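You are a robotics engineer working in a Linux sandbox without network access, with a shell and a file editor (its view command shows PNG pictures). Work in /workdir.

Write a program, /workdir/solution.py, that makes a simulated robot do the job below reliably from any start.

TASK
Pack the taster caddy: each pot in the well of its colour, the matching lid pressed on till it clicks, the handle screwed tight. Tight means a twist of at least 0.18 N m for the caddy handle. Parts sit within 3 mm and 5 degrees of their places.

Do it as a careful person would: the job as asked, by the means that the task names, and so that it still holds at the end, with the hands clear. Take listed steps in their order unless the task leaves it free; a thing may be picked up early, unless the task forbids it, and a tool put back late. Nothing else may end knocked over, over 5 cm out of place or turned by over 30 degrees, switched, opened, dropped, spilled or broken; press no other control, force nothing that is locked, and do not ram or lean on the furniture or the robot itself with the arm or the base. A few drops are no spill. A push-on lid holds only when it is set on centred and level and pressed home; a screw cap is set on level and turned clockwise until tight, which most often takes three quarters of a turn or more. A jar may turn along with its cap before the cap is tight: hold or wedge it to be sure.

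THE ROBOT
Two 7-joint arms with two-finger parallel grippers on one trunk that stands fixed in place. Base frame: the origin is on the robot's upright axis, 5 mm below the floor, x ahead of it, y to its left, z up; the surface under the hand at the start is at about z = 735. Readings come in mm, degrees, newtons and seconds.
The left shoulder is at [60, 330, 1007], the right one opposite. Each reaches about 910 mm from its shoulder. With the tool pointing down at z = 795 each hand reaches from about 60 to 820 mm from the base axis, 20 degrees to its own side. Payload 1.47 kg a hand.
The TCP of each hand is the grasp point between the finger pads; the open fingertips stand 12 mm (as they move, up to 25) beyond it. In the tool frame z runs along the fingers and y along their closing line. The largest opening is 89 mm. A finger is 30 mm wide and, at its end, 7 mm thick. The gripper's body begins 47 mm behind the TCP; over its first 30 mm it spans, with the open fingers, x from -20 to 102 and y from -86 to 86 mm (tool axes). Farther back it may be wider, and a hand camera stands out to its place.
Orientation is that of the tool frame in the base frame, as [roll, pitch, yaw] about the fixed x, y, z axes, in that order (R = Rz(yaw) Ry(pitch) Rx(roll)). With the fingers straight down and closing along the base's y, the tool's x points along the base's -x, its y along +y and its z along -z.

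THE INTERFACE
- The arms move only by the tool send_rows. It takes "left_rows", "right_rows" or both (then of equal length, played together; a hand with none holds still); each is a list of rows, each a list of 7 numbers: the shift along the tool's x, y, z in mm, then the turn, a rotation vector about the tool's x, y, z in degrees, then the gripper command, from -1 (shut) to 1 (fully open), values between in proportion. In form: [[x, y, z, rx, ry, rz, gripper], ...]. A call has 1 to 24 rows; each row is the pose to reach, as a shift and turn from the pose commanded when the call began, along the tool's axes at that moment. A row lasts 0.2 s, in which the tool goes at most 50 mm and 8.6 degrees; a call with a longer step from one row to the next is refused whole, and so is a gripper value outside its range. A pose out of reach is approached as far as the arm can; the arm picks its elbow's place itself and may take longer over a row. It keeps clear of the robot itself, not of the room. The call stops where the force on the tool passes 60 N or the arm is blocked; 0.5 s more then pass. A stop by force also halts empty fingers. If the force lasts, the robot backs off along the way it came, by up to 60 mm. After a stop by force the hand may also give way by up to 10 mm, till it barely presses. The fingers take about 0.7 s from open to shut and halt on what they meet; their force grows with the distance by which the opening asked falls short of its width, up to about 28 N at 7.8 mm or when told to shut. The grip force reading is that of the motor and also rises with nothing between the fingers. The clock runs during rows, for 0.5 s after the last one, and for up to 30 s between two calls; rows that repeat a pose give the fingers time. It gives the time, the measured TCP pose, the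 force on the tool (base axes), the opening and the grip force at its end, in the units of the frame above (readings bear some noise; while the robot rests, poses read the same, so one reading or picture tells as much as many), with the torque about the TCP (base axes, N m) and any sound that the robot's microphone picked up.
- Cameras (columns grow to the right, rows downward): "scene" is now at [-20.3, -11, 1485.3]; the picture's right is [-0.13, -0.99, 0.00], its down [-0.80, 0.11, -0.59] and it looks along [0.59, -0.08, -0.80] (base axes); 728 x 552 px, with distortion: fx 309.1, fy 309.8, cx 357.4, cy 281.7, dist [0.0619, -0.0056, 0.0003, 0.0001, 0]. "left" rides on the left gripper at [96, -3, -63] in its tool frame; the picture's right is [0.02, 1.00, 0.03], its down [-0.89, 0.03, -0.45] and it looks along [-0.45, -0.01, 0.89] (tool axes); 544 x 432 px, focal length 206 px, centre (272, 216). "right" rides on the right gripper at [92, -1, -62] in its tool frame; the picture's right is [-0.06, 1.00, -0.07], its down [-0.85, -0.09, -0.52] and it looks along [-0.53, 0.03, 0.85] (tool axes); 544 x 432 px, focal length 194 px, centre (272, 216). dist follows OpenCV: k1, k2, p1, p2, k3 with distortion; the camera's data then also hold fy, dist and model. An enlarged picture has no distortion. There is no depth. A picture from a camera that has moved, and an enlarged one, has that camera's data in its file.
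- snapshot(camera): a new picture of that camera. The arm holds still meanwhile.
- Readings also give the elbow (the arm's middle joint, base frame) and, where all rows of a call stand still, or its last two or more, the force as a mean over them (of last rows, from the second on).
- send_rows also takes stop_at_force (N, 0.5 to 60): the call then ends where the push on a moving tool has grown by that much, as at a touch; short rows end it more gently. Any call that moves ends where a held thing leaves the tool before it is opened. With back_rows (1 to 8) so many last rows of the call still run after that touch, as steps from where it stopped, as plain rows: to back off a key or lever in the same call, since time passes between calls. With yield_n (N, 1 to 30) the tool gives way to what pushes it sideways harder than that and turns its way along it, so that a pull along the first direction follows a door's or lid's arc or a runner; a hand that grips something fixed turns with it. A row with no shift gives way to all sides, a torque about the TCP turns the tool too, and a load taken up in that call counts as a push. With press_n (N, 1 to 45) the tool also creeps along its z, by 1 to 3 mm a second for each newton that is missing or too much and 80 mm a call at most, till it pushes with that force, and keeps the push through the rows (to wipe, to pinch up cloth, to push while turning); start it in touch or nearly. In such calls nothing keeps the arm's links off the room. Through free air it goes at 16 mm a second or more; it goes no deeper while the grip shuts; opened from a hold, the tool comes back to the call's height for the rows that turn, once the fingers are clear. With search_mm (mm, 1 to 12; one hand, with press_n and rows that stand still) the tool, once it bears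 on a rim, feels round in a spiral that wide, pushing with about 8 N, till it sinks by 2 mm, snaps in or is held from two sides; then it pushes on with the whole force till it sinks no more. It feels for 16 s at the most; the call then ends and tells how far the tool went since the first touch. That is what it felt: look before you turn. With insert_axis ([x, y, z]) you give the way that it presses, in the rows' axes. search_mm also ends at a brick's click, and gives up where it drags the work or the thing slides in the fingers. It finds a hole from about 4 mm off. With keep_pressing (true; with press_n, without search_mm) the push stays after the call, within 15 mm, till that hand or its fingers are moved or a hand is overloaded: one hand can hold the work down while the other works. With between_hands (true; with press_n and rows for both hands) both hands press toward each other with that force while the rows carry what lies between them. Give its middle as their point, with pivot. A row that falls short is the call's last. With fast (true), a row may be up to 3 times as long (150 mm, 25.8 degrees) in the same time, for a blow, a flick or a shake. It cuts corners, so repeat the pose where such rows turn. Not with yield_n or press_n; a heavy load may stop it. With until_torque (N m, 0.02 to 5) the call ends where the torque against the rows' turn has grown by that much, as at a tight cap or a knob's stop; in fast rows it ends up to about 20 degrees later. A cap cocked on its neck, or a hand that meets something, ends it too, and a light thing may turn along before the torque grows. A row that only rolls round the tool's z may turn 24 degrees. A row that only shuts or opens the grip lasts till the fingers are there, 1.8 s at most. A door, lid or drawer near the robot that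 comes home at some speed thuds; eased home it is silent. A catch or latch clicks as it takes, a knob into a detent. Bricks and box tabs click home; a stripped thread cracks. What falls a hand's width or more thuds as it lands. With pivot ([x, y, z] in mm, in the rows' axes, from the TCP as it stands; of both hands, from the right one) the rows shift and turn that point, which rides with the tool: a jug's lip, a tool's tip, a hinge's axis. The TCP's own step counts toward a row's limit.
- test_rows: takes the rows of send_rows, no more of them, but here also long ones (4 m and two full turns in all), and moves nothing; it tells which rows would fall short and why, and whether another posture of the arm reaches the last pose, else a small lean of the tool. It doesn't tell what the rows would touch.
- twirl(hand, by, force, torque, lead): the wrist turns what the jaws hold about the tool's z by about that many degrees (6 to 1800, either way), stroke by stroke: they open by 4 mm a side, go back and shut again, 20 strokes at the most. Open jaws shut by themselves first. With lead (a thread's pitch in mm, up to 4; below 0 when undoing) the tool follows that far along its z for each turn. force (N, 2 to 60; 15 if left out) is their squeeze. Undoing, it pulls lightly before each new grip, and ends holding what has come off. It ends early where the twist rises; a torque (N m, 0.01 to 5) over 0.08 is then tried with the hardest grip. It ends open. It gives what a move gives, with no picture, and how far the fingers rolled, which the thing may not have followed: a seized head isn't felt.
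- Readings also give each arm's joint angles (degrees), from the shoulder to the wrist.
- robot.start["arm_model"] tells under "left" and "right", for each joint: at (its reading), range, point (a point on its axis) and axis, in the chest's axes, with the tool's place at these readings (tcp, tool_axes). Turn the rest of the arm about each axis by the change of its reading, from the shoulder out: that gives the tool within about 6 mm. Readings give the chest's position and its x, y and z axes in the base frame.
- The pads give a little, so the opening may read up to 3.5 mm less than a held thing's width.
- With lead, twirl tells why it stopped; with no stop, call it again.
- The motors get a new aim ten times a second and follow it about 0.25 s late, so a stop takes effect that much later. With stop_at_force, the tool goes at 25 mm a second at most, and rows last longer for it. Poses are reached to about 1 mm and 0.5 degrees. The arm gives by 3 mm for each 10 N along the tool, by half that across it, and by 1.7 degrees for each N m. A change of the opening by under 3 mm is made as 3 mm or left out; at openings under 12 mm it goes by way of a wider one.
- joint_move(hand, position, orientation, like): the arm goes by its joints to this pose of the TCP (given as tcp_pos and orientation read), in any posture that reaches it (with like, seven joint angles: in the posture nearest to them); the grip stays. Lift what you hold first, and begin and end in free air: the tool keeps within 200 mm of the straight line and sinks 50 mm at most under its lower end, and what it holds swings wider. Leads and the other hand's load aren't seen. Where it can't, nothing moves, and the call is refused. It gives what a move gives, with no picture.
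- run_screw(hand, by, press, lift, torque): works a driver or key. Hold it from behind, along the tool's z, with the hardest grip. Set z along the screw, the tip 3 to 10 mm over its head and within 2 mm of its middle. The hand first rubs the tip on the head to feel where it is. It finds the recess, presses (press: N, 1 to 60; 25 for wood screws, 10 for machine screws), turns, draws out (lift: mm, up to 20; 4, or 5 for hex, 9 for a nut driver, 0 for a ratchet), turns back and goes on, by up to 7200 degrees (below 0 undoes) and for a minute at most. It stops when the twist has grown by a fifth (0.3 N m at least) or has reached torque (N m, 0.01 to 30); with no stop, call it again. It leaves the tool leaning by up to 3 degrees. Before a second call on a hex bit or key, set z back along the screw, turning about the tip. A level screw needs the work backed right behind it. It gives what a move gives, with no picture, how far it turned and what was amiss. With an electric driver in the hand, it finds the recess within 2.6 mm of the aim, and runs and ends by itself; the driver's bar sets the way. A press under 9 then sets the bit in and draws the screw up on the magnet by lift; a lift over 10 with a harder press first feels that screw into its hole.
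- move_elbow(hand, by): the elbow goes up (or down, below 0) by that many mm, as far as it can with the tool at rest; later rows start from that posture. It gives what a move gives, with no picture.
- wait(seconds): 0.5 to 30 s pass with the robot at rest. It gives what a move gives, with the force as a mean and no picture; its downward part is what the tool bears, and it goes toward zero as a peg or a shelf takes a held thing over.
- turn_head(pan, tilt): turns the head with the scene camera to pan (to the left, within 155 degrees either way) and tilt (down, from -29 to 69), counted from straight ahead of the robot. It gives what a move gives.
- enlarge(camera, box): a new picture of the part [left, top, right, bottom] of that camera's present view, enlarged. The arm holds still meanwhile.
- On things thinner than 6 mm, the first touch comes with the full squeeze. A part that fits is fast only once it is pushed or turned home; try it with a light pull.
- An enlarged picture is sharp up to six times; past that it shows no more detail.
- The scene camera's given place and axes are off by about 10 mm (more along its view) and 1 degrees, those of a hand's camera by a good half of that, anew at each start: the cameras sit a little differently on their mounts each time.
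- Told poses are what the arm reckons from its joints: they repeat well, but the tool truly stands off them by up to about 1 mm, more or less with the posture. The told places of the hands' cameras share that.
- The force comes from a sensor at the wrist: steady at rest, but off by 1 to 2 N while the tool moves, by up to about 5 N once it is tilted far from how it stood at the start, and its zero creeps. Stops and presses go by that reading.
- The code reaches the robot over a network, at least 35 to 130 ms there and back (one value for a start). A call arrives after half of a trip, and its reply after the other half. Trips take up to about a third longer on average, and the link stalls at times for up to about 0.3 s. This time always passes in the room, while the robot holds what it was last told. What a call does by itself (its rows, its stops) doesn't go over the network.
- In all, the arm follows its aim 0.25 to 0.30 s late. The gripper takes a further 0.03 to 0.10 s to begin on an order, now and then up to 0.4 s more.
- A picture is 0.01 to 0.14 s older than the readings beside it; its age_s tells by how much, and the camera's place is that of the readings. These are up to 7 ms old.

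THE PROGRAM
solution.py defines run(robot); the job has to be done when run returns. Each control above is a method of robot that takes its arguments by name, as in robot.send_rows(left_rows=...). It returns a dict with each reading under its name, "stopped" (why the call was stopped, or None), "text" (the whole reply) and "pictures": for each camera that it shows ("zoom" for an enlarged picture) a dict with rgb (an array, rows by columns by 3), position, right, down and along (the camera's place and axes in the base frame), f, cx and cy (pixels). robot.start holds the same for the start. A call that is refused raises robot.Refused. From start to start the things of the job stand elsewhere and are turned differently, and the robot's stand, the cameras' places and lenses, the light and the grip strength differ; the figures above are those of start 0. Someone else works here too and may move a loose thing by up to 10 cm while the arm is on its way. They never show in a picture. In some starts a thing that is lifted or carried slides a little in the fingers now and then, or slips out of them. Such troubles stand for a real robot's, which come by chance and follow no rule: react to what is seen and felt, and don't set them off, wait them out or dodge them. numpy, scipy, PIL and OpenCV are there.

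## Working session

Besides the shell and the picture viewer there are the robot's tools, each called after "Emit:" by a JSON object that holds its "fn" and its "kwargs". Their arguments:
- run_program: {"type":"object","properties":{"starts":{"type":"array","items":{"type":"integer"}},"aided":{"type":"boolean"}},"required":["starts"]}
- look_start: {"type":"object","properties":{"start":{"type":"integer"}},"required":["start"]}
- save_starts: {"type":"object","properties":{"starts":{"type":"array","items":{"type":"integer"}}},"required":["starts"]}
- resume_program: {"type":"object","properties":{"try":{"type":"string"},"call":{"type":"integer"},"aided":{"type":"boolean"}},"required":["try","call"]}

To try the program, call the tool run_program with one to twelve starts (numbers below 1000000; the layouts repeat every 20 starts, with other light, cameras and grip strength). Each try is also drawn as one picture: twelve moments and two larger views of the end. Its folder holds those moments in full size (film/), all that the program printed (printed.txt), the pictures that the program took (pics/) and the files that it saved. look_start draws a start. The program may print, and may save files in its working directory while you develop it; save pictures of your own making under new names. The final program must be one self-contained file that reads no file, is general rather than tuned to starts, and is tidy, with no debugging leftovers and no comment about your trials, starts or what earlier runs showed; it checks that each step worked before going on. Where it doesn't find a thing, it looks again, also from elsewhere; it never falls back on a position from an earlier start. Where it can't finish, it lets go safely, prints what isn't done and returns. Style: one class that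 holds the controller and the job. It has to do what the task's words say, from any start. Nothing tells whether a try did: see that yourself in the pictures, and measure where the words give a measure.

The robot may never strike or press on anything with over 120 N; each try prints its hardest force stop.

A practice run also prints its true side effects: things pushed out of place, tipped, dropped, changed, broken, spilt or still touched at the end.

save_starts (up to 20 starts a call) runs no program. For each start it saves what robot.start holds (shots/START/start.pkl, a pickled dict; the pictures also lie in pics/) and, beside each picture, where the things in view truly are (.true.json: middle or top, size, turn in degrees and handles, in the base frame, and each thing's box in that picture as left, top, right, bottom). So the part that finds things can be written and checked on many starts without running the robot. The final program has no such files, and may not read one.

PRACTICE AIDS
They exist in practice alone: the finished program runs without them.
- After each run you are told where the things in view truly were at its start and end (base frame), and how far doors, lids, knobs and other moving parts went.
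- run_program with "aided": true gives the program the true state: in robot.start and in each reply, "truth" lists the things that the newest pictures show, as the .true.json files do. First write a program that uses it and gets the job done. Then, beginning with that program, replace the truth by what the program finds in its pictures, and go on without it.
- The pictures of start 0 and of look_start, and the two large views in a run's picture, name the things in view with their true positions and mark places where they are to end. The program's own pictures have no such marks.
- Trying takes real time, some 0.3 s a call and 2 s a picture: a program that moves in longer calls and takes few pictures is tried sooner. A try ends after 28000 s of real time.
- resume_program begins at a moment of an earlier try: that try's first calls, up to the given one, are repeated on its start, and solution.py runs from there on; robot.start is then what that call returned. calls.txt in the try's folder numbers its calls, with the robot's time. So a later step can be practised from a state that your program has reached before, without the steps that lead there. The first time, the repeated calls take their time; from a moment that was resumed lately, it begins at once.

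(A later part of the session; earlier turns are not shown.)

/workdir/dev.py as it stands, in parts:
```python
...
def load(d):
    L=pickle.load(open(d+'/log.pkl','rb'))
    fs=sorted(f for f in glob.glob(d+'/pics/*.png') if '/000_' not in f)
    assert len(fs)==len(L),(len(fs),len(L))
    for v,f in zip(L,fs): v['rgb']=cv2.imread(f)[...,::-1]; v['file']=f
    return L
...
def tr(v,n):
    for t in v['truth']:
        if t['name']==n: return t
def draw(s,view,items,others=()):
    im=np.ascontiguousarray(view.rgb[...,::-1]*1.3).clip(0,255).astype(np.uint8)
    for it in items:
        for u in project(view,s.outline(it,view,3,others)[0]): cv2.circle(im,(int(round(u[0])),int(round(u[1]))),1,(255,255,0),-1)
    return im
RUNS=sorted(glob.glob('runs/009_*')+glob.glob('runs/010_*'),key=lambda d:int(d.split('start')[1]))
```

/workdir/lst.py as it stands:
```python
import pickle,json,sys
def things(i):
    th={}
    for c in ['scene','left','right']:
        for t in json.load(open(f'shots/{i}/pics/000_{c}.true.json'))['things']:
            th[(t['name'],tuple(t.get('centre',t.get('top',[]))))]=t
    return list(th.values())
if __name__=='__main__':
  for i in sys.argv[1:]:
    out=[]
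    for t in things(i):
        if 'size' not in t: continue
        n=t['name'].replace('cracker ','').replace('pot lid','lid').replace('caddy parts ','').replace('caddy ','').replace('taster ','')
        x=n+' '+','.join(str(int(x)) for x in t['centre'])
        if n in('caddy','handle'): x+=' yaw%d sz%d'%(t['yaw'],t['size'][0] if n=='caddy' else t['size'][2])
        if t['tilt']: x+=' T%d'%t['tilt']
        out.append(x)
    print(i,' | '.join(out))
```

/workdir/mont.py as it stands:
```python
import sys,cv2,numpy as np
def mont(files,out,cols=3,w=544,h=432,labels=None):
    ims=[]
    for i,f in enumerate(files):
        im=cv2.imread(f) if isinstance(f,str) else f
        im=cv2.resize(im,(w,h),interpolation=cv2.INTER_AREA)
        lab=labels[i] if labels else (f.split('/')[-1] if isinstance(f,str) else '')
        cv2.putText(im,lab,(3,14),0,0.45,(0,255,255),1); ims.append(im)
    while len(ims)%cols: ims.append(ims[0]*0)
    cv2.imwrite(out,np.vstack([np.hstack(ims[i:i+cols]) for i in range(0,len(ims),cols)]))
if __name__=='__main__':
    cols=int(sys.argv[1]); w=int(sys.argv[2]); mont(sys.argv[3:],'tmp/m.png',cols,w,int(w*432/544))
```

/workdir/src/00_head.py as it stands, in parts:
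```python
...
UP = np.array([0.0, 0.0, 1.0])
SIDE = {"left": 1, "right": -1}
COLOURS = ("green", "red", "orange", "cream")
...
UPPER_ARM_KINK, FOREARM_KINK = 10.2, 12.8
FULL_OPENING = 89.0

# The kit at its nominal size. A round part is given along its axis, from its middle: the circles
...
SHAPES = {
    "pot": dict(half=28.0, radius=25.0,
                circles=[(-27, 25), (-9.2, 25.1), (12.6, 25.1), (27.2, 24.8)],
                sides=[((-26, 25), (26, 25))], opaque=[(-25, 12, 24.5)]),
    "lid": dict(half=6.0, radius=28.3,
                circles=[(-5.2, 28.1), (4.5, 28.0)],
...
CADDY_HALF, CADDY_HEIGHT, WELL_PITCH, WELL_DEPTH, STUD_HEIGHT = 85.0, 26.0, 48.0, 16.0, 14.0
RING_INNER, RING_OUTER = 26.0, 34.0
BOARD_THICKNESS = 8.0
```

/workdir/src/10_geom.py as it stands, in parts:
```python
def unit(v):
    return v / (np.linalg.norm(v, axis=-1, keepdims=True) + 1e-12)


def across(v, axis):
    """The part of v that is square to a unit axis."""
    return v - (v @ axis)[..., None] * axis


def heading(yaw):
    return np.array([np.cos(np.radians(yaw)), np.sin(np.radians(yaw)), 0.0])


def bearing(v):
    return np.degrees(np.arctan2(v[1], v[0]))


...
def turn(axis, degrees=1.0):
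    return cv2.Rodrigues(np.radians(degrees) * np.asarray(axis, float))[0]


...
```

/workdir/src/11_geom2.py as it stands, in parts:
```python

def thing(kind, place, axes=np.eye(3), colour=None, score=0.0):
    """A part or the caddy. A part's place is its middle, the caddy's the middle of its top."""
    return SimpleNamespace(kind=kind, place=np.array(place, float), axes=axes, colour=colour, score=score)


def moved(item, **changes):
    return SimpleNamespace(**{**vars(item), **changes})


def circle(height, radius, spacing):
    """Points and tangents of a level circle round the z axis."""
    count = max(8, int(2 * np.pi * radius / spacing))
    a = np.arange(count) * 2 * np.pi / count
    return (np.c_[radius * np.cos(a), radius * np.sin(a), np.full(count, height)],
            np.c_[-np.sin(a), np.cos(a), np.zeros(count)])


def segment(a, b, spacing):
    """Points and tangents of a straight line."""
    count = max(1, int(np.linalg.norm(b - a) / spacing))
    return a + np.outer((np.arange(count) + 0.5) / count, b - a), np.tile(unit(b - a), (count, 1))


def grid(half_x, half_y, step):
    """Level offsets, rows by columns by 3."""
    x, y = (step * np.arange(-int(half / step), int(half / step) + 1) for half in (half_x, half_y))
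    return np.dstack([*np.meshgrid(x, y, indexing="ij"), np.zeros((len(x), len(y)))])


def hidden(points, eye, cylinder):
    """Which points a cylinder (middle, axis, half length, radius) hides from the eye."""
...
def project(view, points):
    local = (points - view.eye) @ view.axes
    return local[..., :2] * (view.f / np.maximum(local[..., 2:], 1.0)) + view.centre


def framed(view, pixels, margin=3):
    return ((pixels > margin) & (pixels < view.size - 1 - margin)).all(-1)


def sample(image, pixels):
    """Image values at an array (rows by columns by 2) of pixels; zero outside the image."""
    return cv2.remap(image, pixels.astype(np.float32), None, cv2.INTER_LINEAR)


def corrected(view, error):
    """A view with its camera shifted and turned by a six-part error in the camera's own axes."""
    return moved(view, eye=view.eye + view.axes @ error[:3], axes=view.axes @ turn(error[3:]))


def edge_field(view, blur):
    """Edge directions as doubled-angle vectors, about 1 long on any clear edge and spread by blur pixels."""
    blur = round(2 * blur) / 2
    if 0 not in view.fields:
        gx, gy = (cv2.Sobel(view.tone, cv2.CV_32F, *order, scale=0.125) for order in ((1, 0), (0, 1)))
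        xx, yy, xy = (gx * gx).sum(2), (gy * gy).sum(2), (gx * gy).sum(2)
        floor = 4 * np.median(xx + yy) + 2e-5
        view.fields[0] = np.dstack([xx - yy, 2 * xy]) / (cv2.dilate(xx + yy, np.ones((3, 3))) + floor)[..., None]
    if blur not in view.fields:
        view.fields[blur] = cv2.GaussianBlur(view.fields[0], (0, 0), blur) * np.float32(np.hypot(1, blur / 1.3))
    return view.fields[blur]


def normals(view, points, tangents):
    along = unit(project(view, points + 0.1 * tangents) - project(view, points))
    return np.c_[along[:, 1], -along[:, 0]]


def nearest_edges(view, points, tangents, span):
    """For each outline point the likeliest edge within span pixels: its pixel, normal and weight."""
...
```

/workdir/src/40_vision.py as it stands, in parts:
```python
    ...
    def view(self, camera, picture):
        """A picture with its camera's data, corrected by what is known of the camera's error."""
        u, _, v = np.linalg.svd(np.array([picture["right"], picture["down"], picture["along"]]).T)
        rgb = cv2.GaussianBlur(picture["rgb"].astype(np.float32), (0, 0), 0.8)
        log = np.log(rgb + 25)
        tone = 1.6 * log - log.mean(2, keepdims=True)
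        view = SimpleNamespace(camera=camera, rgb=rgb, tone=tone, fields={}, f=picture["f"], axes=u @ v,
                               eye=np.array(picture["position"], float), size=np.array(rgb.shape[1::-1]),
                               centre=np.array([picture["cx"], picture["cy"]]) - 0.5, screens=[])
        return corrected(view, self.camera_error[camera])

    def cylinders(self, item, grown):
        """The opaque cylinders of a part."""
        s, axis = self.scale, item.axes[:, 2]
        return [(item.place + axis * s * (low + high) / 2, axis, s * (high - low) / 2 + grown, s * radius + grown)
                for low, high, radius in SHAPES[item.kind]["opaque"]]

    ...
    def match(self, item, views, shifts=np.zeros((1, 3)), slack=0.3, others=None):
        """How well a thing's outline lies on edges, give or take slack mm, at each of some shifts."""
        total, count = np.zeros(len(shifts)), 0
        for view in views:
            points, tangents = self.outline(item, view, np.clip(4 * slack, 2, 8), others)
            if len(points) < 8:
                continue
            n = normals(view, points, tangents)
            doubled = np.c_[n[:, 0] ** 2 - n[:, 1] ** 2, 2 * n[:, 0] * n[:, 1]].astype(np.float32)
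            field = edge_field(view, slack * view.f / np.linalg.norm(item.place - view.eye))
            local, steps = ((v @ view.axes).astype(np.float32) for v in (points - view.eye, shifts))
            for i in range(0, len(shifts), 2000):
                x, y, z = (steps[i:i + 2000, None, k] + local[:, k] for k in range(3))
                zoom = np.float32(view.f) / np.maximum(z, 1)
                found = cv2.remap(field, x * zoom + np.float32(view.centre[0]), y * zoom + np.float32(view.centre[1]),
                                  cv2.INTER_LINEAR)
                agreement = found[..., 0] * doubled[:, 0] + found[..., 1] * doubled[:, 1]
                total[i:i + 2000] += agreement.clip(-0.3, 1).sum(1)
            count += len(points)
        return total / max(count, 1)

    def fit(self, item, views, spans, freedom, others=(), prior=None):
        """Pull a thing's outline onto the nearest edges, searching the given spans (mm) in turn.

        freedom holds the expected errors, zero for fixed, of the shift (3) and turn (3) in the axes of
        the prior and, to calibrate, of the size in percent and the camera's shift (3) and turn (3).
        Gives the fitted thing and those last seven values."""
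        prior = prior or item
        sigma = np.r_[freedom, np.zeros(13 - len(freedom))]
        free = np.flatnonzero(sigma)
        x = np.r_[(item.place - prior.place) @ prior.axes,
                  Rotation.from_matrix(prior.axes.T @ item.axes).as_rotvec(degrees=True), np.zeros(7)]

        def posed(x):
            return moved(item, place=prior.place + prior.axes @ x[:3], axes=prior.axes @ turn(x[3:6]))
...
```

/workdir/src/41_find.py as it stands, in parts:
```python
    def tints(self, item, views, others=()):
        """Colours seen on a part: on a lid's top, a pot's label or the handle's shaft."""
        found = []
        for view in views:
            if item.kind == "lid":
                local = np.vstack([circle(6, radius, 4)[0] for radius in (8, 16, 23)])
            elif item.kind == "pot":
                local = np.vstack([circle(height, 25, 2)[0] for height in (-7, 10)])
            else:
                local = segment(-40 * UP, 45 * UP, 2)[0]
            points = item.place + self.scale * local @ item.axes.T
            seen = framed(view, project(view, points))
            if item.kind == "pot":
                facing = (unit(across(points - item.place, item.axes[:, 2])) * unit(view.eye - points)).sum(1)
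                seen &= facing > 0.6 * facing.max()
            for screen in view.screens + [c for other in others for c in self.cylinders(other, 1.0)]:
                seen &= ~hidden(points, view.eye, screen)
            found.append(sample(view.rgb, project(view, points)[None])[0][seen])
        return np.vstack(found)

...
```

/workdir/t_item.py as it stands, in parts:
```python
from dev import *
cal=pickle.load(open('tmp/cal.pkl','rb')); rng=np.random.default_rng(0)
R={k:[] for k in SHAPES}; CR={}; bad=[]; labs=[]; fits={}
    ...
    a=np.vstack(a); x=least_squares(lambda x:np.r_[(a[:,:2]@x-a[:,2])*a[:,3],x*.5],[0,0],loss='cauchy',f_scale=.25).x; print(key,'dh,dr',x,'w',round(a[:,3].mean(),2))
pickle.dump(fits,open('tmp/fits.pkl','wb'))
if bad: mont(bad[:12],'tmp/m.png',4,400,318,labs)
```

View /workdir/tmp/m.png

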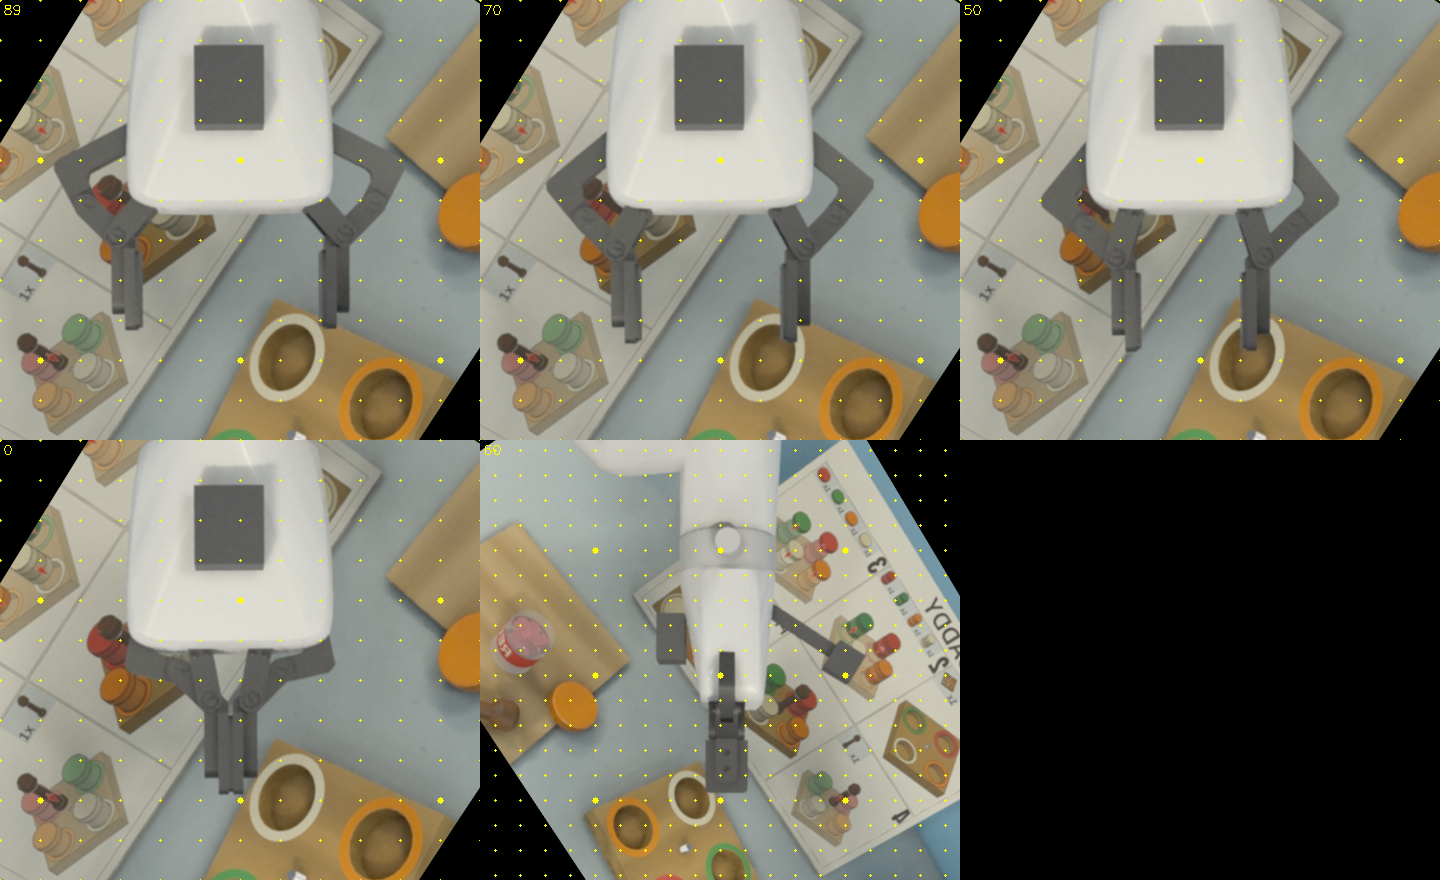

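```bash
cd /workdir
mkdir -p old && cp -r src old/src_v1 && git init -q 2>/dev/null; rm src/40_vision.py src/41_find.py
python3 - <<'E'
s=open('src/11_geom2.py').read()
s=s.replace('''def thing(kind, place, axes=np.eye(3), colour=None, score=0.0):''','''def thing(kind, place, scale, axes=np.eye(3), colour=None):''').replace("axes=axes, colour=colour, score=score)","scale=scale, axes=axes, colour=colour, score=0.0)")
s=s.replace("floor = 4 * np.median(xx + yy) + 2e-5","floor = 4 * np.median((xx + yy)[view.rgb.any(2)]) + 2e-5")
open('src/11_geom2.py','w').write(s)
E
cat > src/20_vision.py <<'E'


def make_view(rgb, eye, axes, f, centre):
    """A picture with its pinhole camera. screens are cylinders, such as fingers, that block the sight."""
    log = np.log(rgb + 25)
    return SimpleNamespace(rgb=rgb, tone=1.6 * log - log.mean(2, keepdims=True), fields={}, screens=[], f=f,
                           eye=np.array(eye, float), axes=axes, size=np.array(rgb.shape[1::-1]), centre=centre)


def picture_view(picture):
    u, _, v = np.linalg.svd(np.array([picture["right"], picture["down"], picture["along"]]).T)
    return make_view(cv2.GaussianBlur(picture["rgb"].astype(np.float32), (0, 0), 0.8), picture["position"],
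                     u @ v, picture["f"], np.array([picture["cx"], picture["cy"]]) - 0.5)


def plan_view(views, level):
    """Joins views from one eye into one that looks straight down, a pixel to a mm at the given level."""
    eye = views[0].eye
    x, y = np.meshgrid(np.arange(*WORK_X), np.arange(*WORK_Y), indexing="ij")
    points = np.dstack([x, y, np.full(x.shape, level)])
    rgb = np.zeros(points.shape, np.float32)
    for view in views:
        pixels = project(view, points)
        rgb = np.where(framed(view, pixels)[..., None], sample(view.rgb, pixels), rgb)
    axes = np.array([[0.0, 1, 0], [1, 0, 0], [0, 0, -1]])
    return make_view(rgb, eye, axes, eye[2] - level, np.array([eye[1] - WORK_Y[0], eye[0] - WORK_X[0]]))


def cylinders(item, grown):
    """The opaque cylinders of a part."""
    s, axis = item.scale, item.axes[:, 2]
    return [(item.place + axis * s * (low + high) / 2, axis, s * (high - low) / 2 + grown, s * radius + grown)
            for low, high, radius in SHAPES[item.kind]["opaque"]]


def in_sight(points, view, others):
    """Which points lie in a picture, not hidden by the fingers or by other parts."""
    seen = framed(view, project(view, points))
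    for screen in view.screens + [c for other in others for c in cylinders(other, 1.0)]:
        seen &= ~hidden(points, view.eye, screen)
    return seen


def outline(item, view, spacing, others=None):
    """The points and tangents of a thing's edges that face a camera; given other parts, only those in sight."""
    if item.kind == "caddy":
        curves = [segment(a * CADDY_HALF, b * CADDY_HALF, spacing) for a, b in zip(CORNERS, np.roll(CORNERS, 1, 0))]
        ring, tangents = circle(0, RING_OUTER, spacing)
        curves += [(ring + WELL_PITCH * corner, tangents) for corner in CORNERS]
    else:
        shape, eye = SHAPES[item.kind], (view.eye - item.place) @ item.axes / item.scale
        curves = [circle(height, radius, spacing) for height, radius in shape["circles"]]
        for (h0, r0), (h1, r1) in shape["sides"]:
            graze = (r0 + (r1 - r0) * (eye[2] - h0) / (h1 - h0)) / np.hypot(*eye[:2])
            for side in (-1, 1) if abs(graze) < 0.95 else ():
                out = heading(bearing(eye) + side * np.degrees(np.arccos(graze)))
                curves.append(segment(r0 * out + h0 * UP, r1 * out + h1 * UP, spacing))
    points = np.vstack([c[0] for c in curves]) @ item.axes.T * item.scale + item.place
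    tangents = np.vstack([c[1] for c in curves]) @ item.axes.T
    seen = np.ones(len(points), bool) if others is None else in_sight(points, view, others)
    for screen in cylinders(item, -0.4) if item.kind in SHAPES else ():
        seen &= ~hidden(points, view.eye, screen)
    return points[seen], tangents[seen]


def match(item, views, shifts=np.zeros((1, 3)), slack=0.3, others=None):
    """How well a thing's outline lies on edges, give or take slack mm, at each of some shifts."""
    total, count, spacing = np.zeros(len(shifts)), 0, np.clip(4 * slack, 2, 8)
    for view in views:
        points, tangents = outline(item, view, spacing, others)
        if len(points) < 8:
            continue
        n = normals(view, points, tangents)
        doubled = np.c_[n[:, 0] ** 2 - n[:, 1] ** 2, 2 * n[:, 0] * n[:, 1]].astype(np.float32)
        field = edge_field(view, slack * view.f / abs((item.place - view.eye) @ view.axes[:, 2]))
        local, steps = ((v @ view.axes).astype(np.float32) for v in (points - view.eye, shifts))
        for i in range(0, len(shifts), 2000):
            x, y, z = (steps[i:i + 2000, None, k] + local[:, k] for k in range(3))
            zoom, (cx, cy) = np.float32(view.f) / np.maximum(z, 1), np.float32(view.centre)
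            found = cv2.remap(field, x * zoom + cx, y * zoom + cy, cv2.INTER_LINEAR)
            agreement = found[..., 0] * doubled[:, 0] + found[..., 1] * doubled[:, 1]
            total[i:i + 2000] += agreement.clip(-0.3, 1).sum(1)
        count += len(points)
    return total / max(count, LEAST_OUTLINE / spacing)


def fit(item, views, spans, freedom, others=(), prior=None):
    """Pull a thing's outline onto the nearest edges, searching the given spans (mm) in turn.

    freedom holds the expected errors, zero for fixed, of the shift (3) and turn (3) in the axes of
    the prior and, to calibrate, of the size in percent and the camera's shift (3) and turn (3).
    Gives the fitted thing, with its score and with the camera's error."""
    prior = prior or item
    sigma = np.r_[freedom, np.zeros(13 - len(freedom))]
    free = np.flatnonzero(sigma)
    x = np.r_[(item.place - prior.place) @ prior.axes,
              Rotation.from_matrix(prior.axes.T @ item.axes).as_rotvec(degrees=True), np.zeros(7)]

    def posed(x):
        return moved(item, place=prior.place + prior.axes @ x[:3], axes=prior.axes @ turn(x[3:6]),
                     scale=item.scale * (1 + x[6] / 100))

    def misses(x, pairs):
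        at = posed(x)
        return np.concatenate([
            ((project(corrected(view, x[7:]), at.place + local @ at.axes.T * at.scale) - edge) * normal).sum(1) * pixel
            for view, local, edge, normal, pixel in pairs])

    for span in spans:
        at, pairs, weights = posed(x), [], []
        for view in views:
            seen_from = corrected(view, x[7:])
            points, tangents = outline(at, seen_from, 2.0, others)
            if len(points) < 8:
                continue
            pixel = (at.place - view.eye) @ view.axes[:, 2] / view.f
            edge, normal, weight = nearest_edges(seen_from, points, tangents, max(span / pixel, 1.5))
            pairs.append((view, (points - at.place) @ at.axes / at.scale, edge, normal, pixel))
            weights.append(weight)
        for _ in range(3 if pairs else 0):
            miss = misses(x, pairs)
            slopes = np.array([misses(x + 0.01 * np.eye(13)[k], pairs) - miss for k in free]).T * 100
            weight = np.concatenate(weights) / (1 + (3 * miss / span) ** 2)
            x[free] -= np.linalg.solve(slopes.T @ (slopes * weight[:, None]) + np.diag(sigma[free] ** -2.0),
                                       slopes.T @ (weight * miss) + x[free] / sigma[free] ** 2)
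    score = match(posed(x), [corrected(view, x[7:]) for view in views], others=others)[0]
    return moved(posed(x), score=score, camera_error=x[7:])


def best_first(items):
    return sorted(items, key=lambda item: -item.score)


def peaks(guesses, views, half, step, keep, others=None):
    """The best matches of some guesses, each slid about by up to half (x, y)."""
    found = []
    shifts = grid(*half, step)
    for guess in guesses:
        score = match(guess, views, shifts.reshape(-1, 3), 0.5 * step, others).reshape(shifts.shape[:2])
        tops = np.argwhere(score >= cv2.dilate(score, np.ones((5, 5))))
        for i, j in tops[np.argsort(-score[tuple(tops.T)])[:keep]]:
            found.append(moved(guess, place=guess.place + shifts[i, j], score=score[i, j]))
    return best_first(found)[:keep]


def chroma(rgb):
    """Colour without brightness: the logarithms of red over green and of green over blue."""
    return -np.diff(np.log(rgb + 0.12 * rgb.max(-1, keepdims=True) + 1), axis=-1)


def tints(item, views, others=()):
    """Colours seen on a part: on a lid's top, a pot's label or the handle's shaft."""
    found = []
    for view in views:
        if item.kind == "lid":
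            local = np.vstack([circle(6, radius, 4)[0] for radius in (8, 16, 23)])
        elif item.kind == "pot":
            local = np.vstack([circle(height, 25, 2)[0] for height in (-6, 9)])
        else:
            local = segment(-40 * UP, 45 * UP, 2)[0]
        points = item.place + item.scale * local @ item.axes.T
        seen = in_sight(points, view, others)
        if item.kind == "pot":
            facing = (unit(across(points - item.place, item.axes[:, 2])) * unit(view.eye - points)).sum(1)
            seen &= facing > 0.6 * facing.max()
        found.append(sample(view.rgb, project(view, points)[None])[0][seen])
    return np.vstack(found)
E
python3 - <<'E'
s=open('/workdir/src/00_head.py').read()
s=s.replace("BOARD_THICKNESS = 8.0","CORNERS = np.array([[1.0, 1, 0], [-1, 1, 0], [-1, -1, 0], [1, -1, 0]])\nBOARD_THICKNESS = 8.0\nLEAST_OUTLINE = 110.0")
s=s.replace("FULL_OPENING = 89.0","FULL_OPENING = 89.0\nWORK_X, WORK_Y = (200, 1100), (-760, 760)")
open('/workdir/src/00_head.py','w').write(s)
s=open('/workdir/dev.py').read()
s=s.replace("def draw(s,view","def draw(view").replace("s.outline","outline")
open('/workdir/dev.py','w').write(s)
E
cat > t_scene.py <<'E'
from dev import *
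ims=[];out={}
for d in RUNS:
    L=load(d); t=tr(L[0],'taster caddy'); S=t['size'][0]/170; T=np.r_[t['centre'][:2],np.mean(t['foot_top_z']+t['centre'][2:])+6*S]
    tiles=[picture_view(v) for v in L if v['tag']=='tile']; t0=time.time()
    plan=plan_view(tiles,735); t1=time.time()
    g=[thing('caddy',(560,0,761),s,turn(UP,y)) for s in (.92,.99,1.06) for y in np.arange(0,90,7.5)]
    pk=peaks(g,[plan],(280,450),8,6)
    f=best_first([fit(p,[plan],(8,5,3,2),(30,30,0,0,0,20,10)) for p in pk])
    print(d,[round(p.score,2) for p in pk],[round(p.score,2) for p in f],f[0].place-T,round(f[0].scale/S,3),round((bearing(f[0].axes[:,0])-t['yaw']+45)%90-45,1),round(t1-t0,1),round(time.time()-t1,1))
    true=thing('caddy',T,S,turn(UP,t['yaw']))
    # scene camera error: start from the shift that lays the rough caddy on the true one
    eye=tiles[0].eye; seen=eye+(f[0].place-eye)*S/f[0].scale
    e=np.r_[(T-seen)@tiles[0].axes,0,0,0]
    c=fit(true,[corrected(v,e) for v in tiles],(6,4,2,1.5),(0,)*7+(15,15,15,1,1,1)); e=e+c.camera_error
    print('   ',e,c.score); out[d]=(e,true)
    plan=plan_view([corrected(v,e) for v in tiles],T[2]-26*S)
    w=chroma(cv2.resize(plan.rgb,None,fx=.25,fy=.25,interpolation=cv2.INTER_AREA)).sum(2)
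    ims.append(cv2.applyColorMap(((w+.5)*170).clip(0,255).astype(np.uint8)[::-1,::-1],cv2.COLORMAP_TURBO))
pickle.dump(out,open('tmp/scene.pkl','wb'))
mont(ims,'tmp/m.png',4,380,225,[d[9:] for d in RUNS])
E
python3 t_scene.py
```

```text
runs/010_start0 [np.float64(0.83), np.float64(0.81), np.float64(0.77), np.float64(0.72), np.float64(0.63), np.float64(0.62)] [np.float64(0.82), np.float64(0.82), np.float64(0.82), np.float64(0.35), np.float64(0.32), np.float64(0.31)] [-20.65   7.53  -2.09] 0.98 0.0 0.3 0.6
    [ 5.04 -8.43 -4.36  0.52  0.12 -0.02] 0.7995742651132437
runs/010_start1 [np.float64(0.85), np.float64(0.84), np.float64(0.82), np.float64(0.82), np.float64(0.68), np.float64(0.68)] [np.float64(0.83), np.float64(0.83), np.float64(0.83), np.float64(0.83), np.float64(0.35), np.float64(0.34)] [ 2.95 -5.93 -4.77] 1.011 -0.3 0.3 0.6
    [  1.61 -11.36   2.01  -0.59  -0.46  -0.1 ] 0.809943802859805
runs/010_start2 [np.float64(0.88), np.float64(0.87), np.float64(0.75), np.float64(0.75), np.float64(0.75), np.float64(0.71)] [np.float64(0.77), np.float64(0.77), np.float64(0.6), np.float64(0.45), np.float64(0.43), np.float64(0.38)] [ 25.5  -22.82   7.95] 1.013 -0.3 0.2 0.6
    [-5.12  7.29  2.64 -1.06 -1.14  0.2 ] 0.8134832201161709
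runs/010_start3 [np.float64(0.89), np.float64(0.84), np.float64(0.8), np.float64(0.74), np.float64(0.74), np.float64(0.71)] [np.float64(0.78), np.float64(0.78), np.float64(0.49), np.float64(0.41), np.float64(0.4), np.float64(0.34)] [-42.15 -19.56   8.53] 0.94 0.4 0.2 0.6
    [ -8.15  -5.34 -17.3    1.28  -0.66   0.56] 0.7978512382282136
runs/010_start4 [np.float64(0.85), np.float64(0.85), np.float64(0.79), np.float64(0.78), np.float64(0.78), np.float64(0.78)] [np.float64(0.81), np.float64(0.81), np.float64(0.8), np.float64(0.76), np.float64(0.39), np.float64(0.38)] [10.4  17.69  6.84] 1.012 1.2 0.2 0.6
    [-0.25  5.5  12.62 -0.27  1.09  0.77] 0.7864908364579852
runs/010_start5 [np.float64(0.91), np.float64(0.82), np.float64(0.79), np.float64(0.72), np.float64(0.7), np.float64(0.7)] [np.float64(0.86), np.float64(0.86), np.float64(0.49), np.float64(0.47), np.float64(0.42), np.float64(0.37)] [-8.48  5.97 10.13] 0.992 -0.9 0.2 0.6
    [ 4.    0.65  5.16  0.09  0.18 -1.06] 0.8337251626463988
runs/010_start6 [np.float64(0.87), np.float64(0.87), np.float64(0.77), np.float64(0.73), np.float64(0.73), np.float64(0.73)] [np.float64(0.81), np.float64(0.81), np.float64(0.41), np.float64(0.38), np.float64(0.37), np.float64(0.34)] [-12.55  -2.52   6.12] 0.989 -1.3 0.2 0.6
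    [-6.79  2.26  7.48  0.45  0.28 -1.54] 0.8040519468245968
runs/009_start7 [np.float64(0.79), np.float64(0.75), np.float64(0.73), np.float64(0.7), np.float64(0.59), np.float64(0.53)] [np.float64(0.75), np.float64(0.74), np.float64(0.43), np.float64(0.37), np.float64(0.3), np.float64(0.29)] [ -4.77 -14.53  10.61] 0.991 0.9 0.2 0.5
    [-9.7  -5.06 -2.73 -0.25 -0.52  1.14] 0.7944145801803828
runs/010_start8 [np.float64(0.91), np.float64(0.85), np.float64(0.78), np.float64(0.78), np.float64(0.77), np.float64(0.71)] [np.float64(0.81), np.float64(0.81), np.float64(0.81), np.float64(0.47), np.float64(0.4), np.float64(0.32)] [-35.72   4.07  13.53] 0.955 -0.1 0.2 0.5
    [ 5.99 -1.15 -4.96  1.14  0.06 -0.14] 0.8286299604745949
runs/010_start9 [np.float64(0.87), np.float64(0.83), np.float64(0.81), np.float64(0.77), np.float64(0.72), np.float64(0.68)] [np.float64(0.85), np.float64(0.85), np.float64(0.53), np.float64(0.42), np.float64(0.38), np.float64(0.35)] [-8.55 -4.1   5.09] 0.979 -0.3 0.2 0.5
    [ 4.66  0.76 -9.83  0.28 -0.61 -0.1 ] 0.8237492155145716
runs/010_start12 [np.float64(0.89), np.float64(0.84), np.float64(0.8), np.float64(0.77), np.float64(0.76), np.float64(0.69)] [np.float64(0.82), np.float64(0.82), np.float64(0.82), np.float64(0.45), np.float64(0.39), np.float64(0.32)] [-12.94   0.32  15.35] 1.002 -0.6 0.2 0.5
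    [11.11 -2.93 19.09 -0.16 -0.61 -0.33] 0.7888680422434405
runs/010_start15 [np.float64(0.89), np.float64(0.82), np.float64(0.81), np.float64(0.78), np.float64(0.74), np.float64(0.7)] [np.float64(0.83), np.float64(0.83), np.float64(0.83), np.float64(0.46), np.float64(0.4), np.float64(0.37)] [-4.51  9.42 14.35] 0.993 -0.1 0.2 0.5
    [ 0.22 18.84 15.02  0.8   0.57 -0.29] 0.8123906583867522
runs/010_start17 [np.float64(0.83), np.float64(0.8), np.float64(0.74), np.float64(0.71), np.float64(0.67), np.float64(0.62)] [np.float64(0.84), np.float64(0.84), np.float64(0.56), np.float64(0.45), np.float64(0.35), np.float64(0.34)] [11.12 -1.45 -1.81] 1.004 0.7 0.2 0.5
    [-5.34 10.47 -3.93  0.04  0.17  0.68] 0.8095988727988997
runs/009_start19 [np.float64(0.85), np.float64(0.82), np.float64(0.71), np.float64(0.68), np.float64(0.65), np.float64(0.63)] [np.float64(0.79), np.float64(0.79), np.float64(0.46), np.float64(0.4), np.float64(0.38), np.float64(0.33)] [  5.17 -11.57   7.  ] 1.027 0.6 0.2 0.5
    [-8.89  9.81 29.16  0.24 -0.27  0.8 ] 0.7973552829616672
```

View /workdir/tmp/m.png

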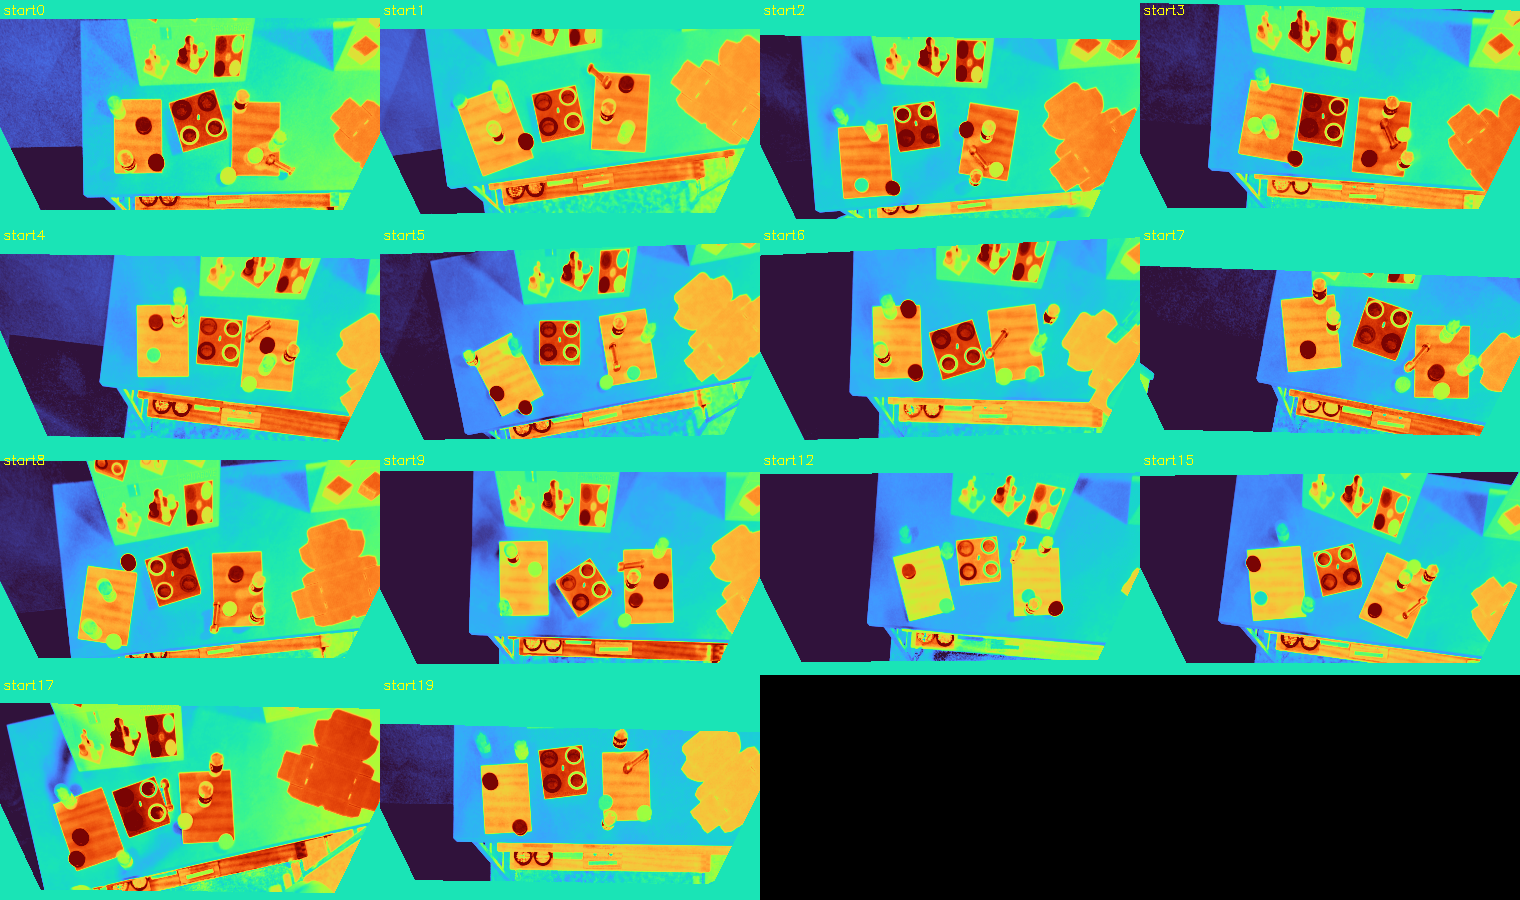

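```bash
cd /workdir && python3 - <<'E'
from lst import things
for i in (0,2,11,12,13,17):
    for t in things(i):
        if 'leaflet' in t['name']: print(i,{k:v for k,v in t.items() if k!='box'})
E
cat > src/21_find.py <<'E'


def ring_chromas(caddy, views):
    """The chroma of each of the caddy's rings."""
    found = []
    for corner in CORNERS:
        local = circle(0, (RING_INNER + RING_OUTER) / 2, 3)[0] + WELL_PITCH * corner
        points = caddy.place + caddy.scale * local @ caddy.axes.T
        seen = [sample(view.rgb, project(view, points)[None])[0][in_sight(points, view, ())] for view in views]
        found.append(np.median(chroma(np.vstack(seen)), axis=0))
    return np.array(found)
E
cat > t_col.py <<'E'
from dev import *
sc=pickle.load(open('tmp/scene.pkl','rb')); cal=pickle.load(open('tmp/cal.pkl','rb')); fits=pickle.load(open('tmp/fits.pkl','rb'))
im=np.full((700,1400,3),255,np.uint8); col=dict(green=(0,160,0),red=(0,0,220),orange=(0,140,255),cream=(150,150,150),caddy=(60,0,60))
def dot(c,k,n,o):
    p=(int(o+250+c[0]*220),int(560-c[1]*380)); cv2.putText(im,k,p,0,.4,col[n],1)
for d in RUNS:
    L=load(d); e,cad=sc[d]; tiles=[corrected(picture_view(v),e) for v in L if v['tag']=='tile']; plan=plan_view(tiles,cad.place[2]-26*cad.scale)
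    for c,n in zip(ring_chromas(cad,[plan]),COLOURS): dot(c,'o',n,0)
    for h in SIDE:
        if (d,h) in cal:
            for c,n in zip(ring_chromas(cad,[corrected(picture_view(v),cal[d,h][1]) for v in L if v['camera']==h and v['tag']=='taster caddy']),COLOURS): dot(c,'o',n,700)
    for (dd,n),f in fits.items():
        if dd!=d: continue
        f.scale=cad.scale; V=[corrected(picture_view(v),cal[d,v['camera']][1]) for v in L if v['tag']==n]
        g=fit(peaks([f],[plan],(12,12),3,1)[0],[plan],(3,2),(10,10,10))
        for it,vs,o in ((g,[plan],0),(f,V,700)):
            t=tints(it,vs); dot(np.median(chroma(t),0),f.kind[0].upper(),n.split()[0],o)
        if f.kind=='handle': print(d,np.median(tints(g,[plan]),0),np.median(plan.rgb[plan.rgb.any(2)],0),np.median(tints(f,V),0),np.median(V[0].rgb,(0,1)),g.place-f.place)
cv2.imwrite('tmp/m.png',im)
E
python3 t_col.py
```

```text
0 {'name': 'caddy leaflet', 'centre': [860.0, -4.0, 868.0], 'size': [420.0, 193.0, 265.0], 'yaw': -87.0, 'tilt': 0, 'foot_top_z': [735.0, 1001.0]}
2 {'name': 'caddy leaflet', 'centre': [848.0, 58.0, 861.0], 'size': [420.0, 193.0, 265.0], 'yaw': -92.0, 'tilt': 0, 'foot_top_z': [728.0, 994.0]}
11 {'name': 'caddy leaflet', 'centre': [769.0, -5.0, 858.0], 'size': [420.0, 193.0, 265.0], 'yaw': -85.0, 'tilt': 0, 'foot_top_z': [726.0, 991.0]}
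12 {'name': 'caddy leaflet', 'centre': [889.0, -229.0, 854.0], 'size': [420.0, 193.0, 265.0], 'yaw': -102.0, 'tilt': 0, 'foot_top_z': [721.0, 986.0]}
13 {'name': 'caddy leaflet', 'centre': [787.0, 105.0, 853.0], 'size': [420.0, 193.0, 265.0], 'yaw': -83.0, 'tilt': 0, 'foot_top_z': [720.0, 986.0]}
17 {'name': 'caddy leaflet', 'centre': [829.0, 245.0, 869.0], 'size': [420.0, 193.0, 265.0], 'yaw': -83.0, 'tilt': 0, 'foot_top_z': [736.0, 1002.0]}
runs/010_start0 [61.93 45.95 33.65] [68.17 66.76 62.88] [97.25 70.99 52.55] [106.19 108.14  77.63] [ 2.41 -0.09 -4.47]
runs/010_start1 [66.02 42.64 27.63] [95.09 88.35 77.39] [57.3  37.98 24.75] [87.82 88.02 67.98] [ 8.91  0.05 -6.88]
runs/010_start2 [50.79 36.03 23.97] [115.32 114.17 102.3 ] [66.09 47.02 30.86] [119.04 102.11  65.56] [-1.12 -1.72  1.74]
runs/010_start3 [71.24 41.96 28.21] [96.5  90.22 91.5 ] [76.43 48.27 36.56] [139.33 108.26  72.22] [ 3.67  0.   -4.72]
runs/010_start4 [82.29 53.2  40.12] [86.09 75.47 77.52] [68.68 42.45 29.5 ] [107.46  85.5   57.53] [ 5.49 -1.06 -5.41]
runs/010_start5 [61.91 40.39 24.08] [90.6  89.88 84.35] [62.72 43.71 28.51] [123.46 117.48  86.17] [ 3.51 -1.39 -3.33]
runs/009_start7 [76.57 43.81 32.83] [84.37 76.49 94.42] [70.48 35.24 23.01] [88.75 72.14 55.35] [-4.65  1.92  4.16]
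runs/010_start8 [70.6  38.68 27.26] [86.1  81.12 82.28] [63.99 35.07 25.12] [88.14 83.22 79.63] [ 5.48 -1.62 -6.66]
runs/010_start9 [88.41 56.5  41.48] [83.6  94.9  95.38] [72.45 44.98 31.33] [78.62 74.12 60.24] [ 3.67 -1.09 -4.03]
runs/010_start12 [65.45 49.95 31.99] [ 81.83  88.76 102.98] [55.08 39.11 23.34] [88.32 92.06 67.24] [10.81 -3.03 -9.26]
runs/010_start15 [98.69 72.77 53.6 ] [83.22 87.73 96.01] [62.7  46.6  30.53] [112.8   96.58  67.38] [ 5.   -0.94 -7.63]
runs/010_start17 [43.2  30.86 16.63] [100.59 100.7   70.38] [42.78 27.51 13.85] [67.23 54.19 23.73] [-0.94  0.13  1.02]
runs/009_start19 [82.45 56.49 39.26] [81.32 80.79 76.06] [63.19 40.47 25.26] [103.1   94.02  63.92] [-1.31  1.38  0.31]
```

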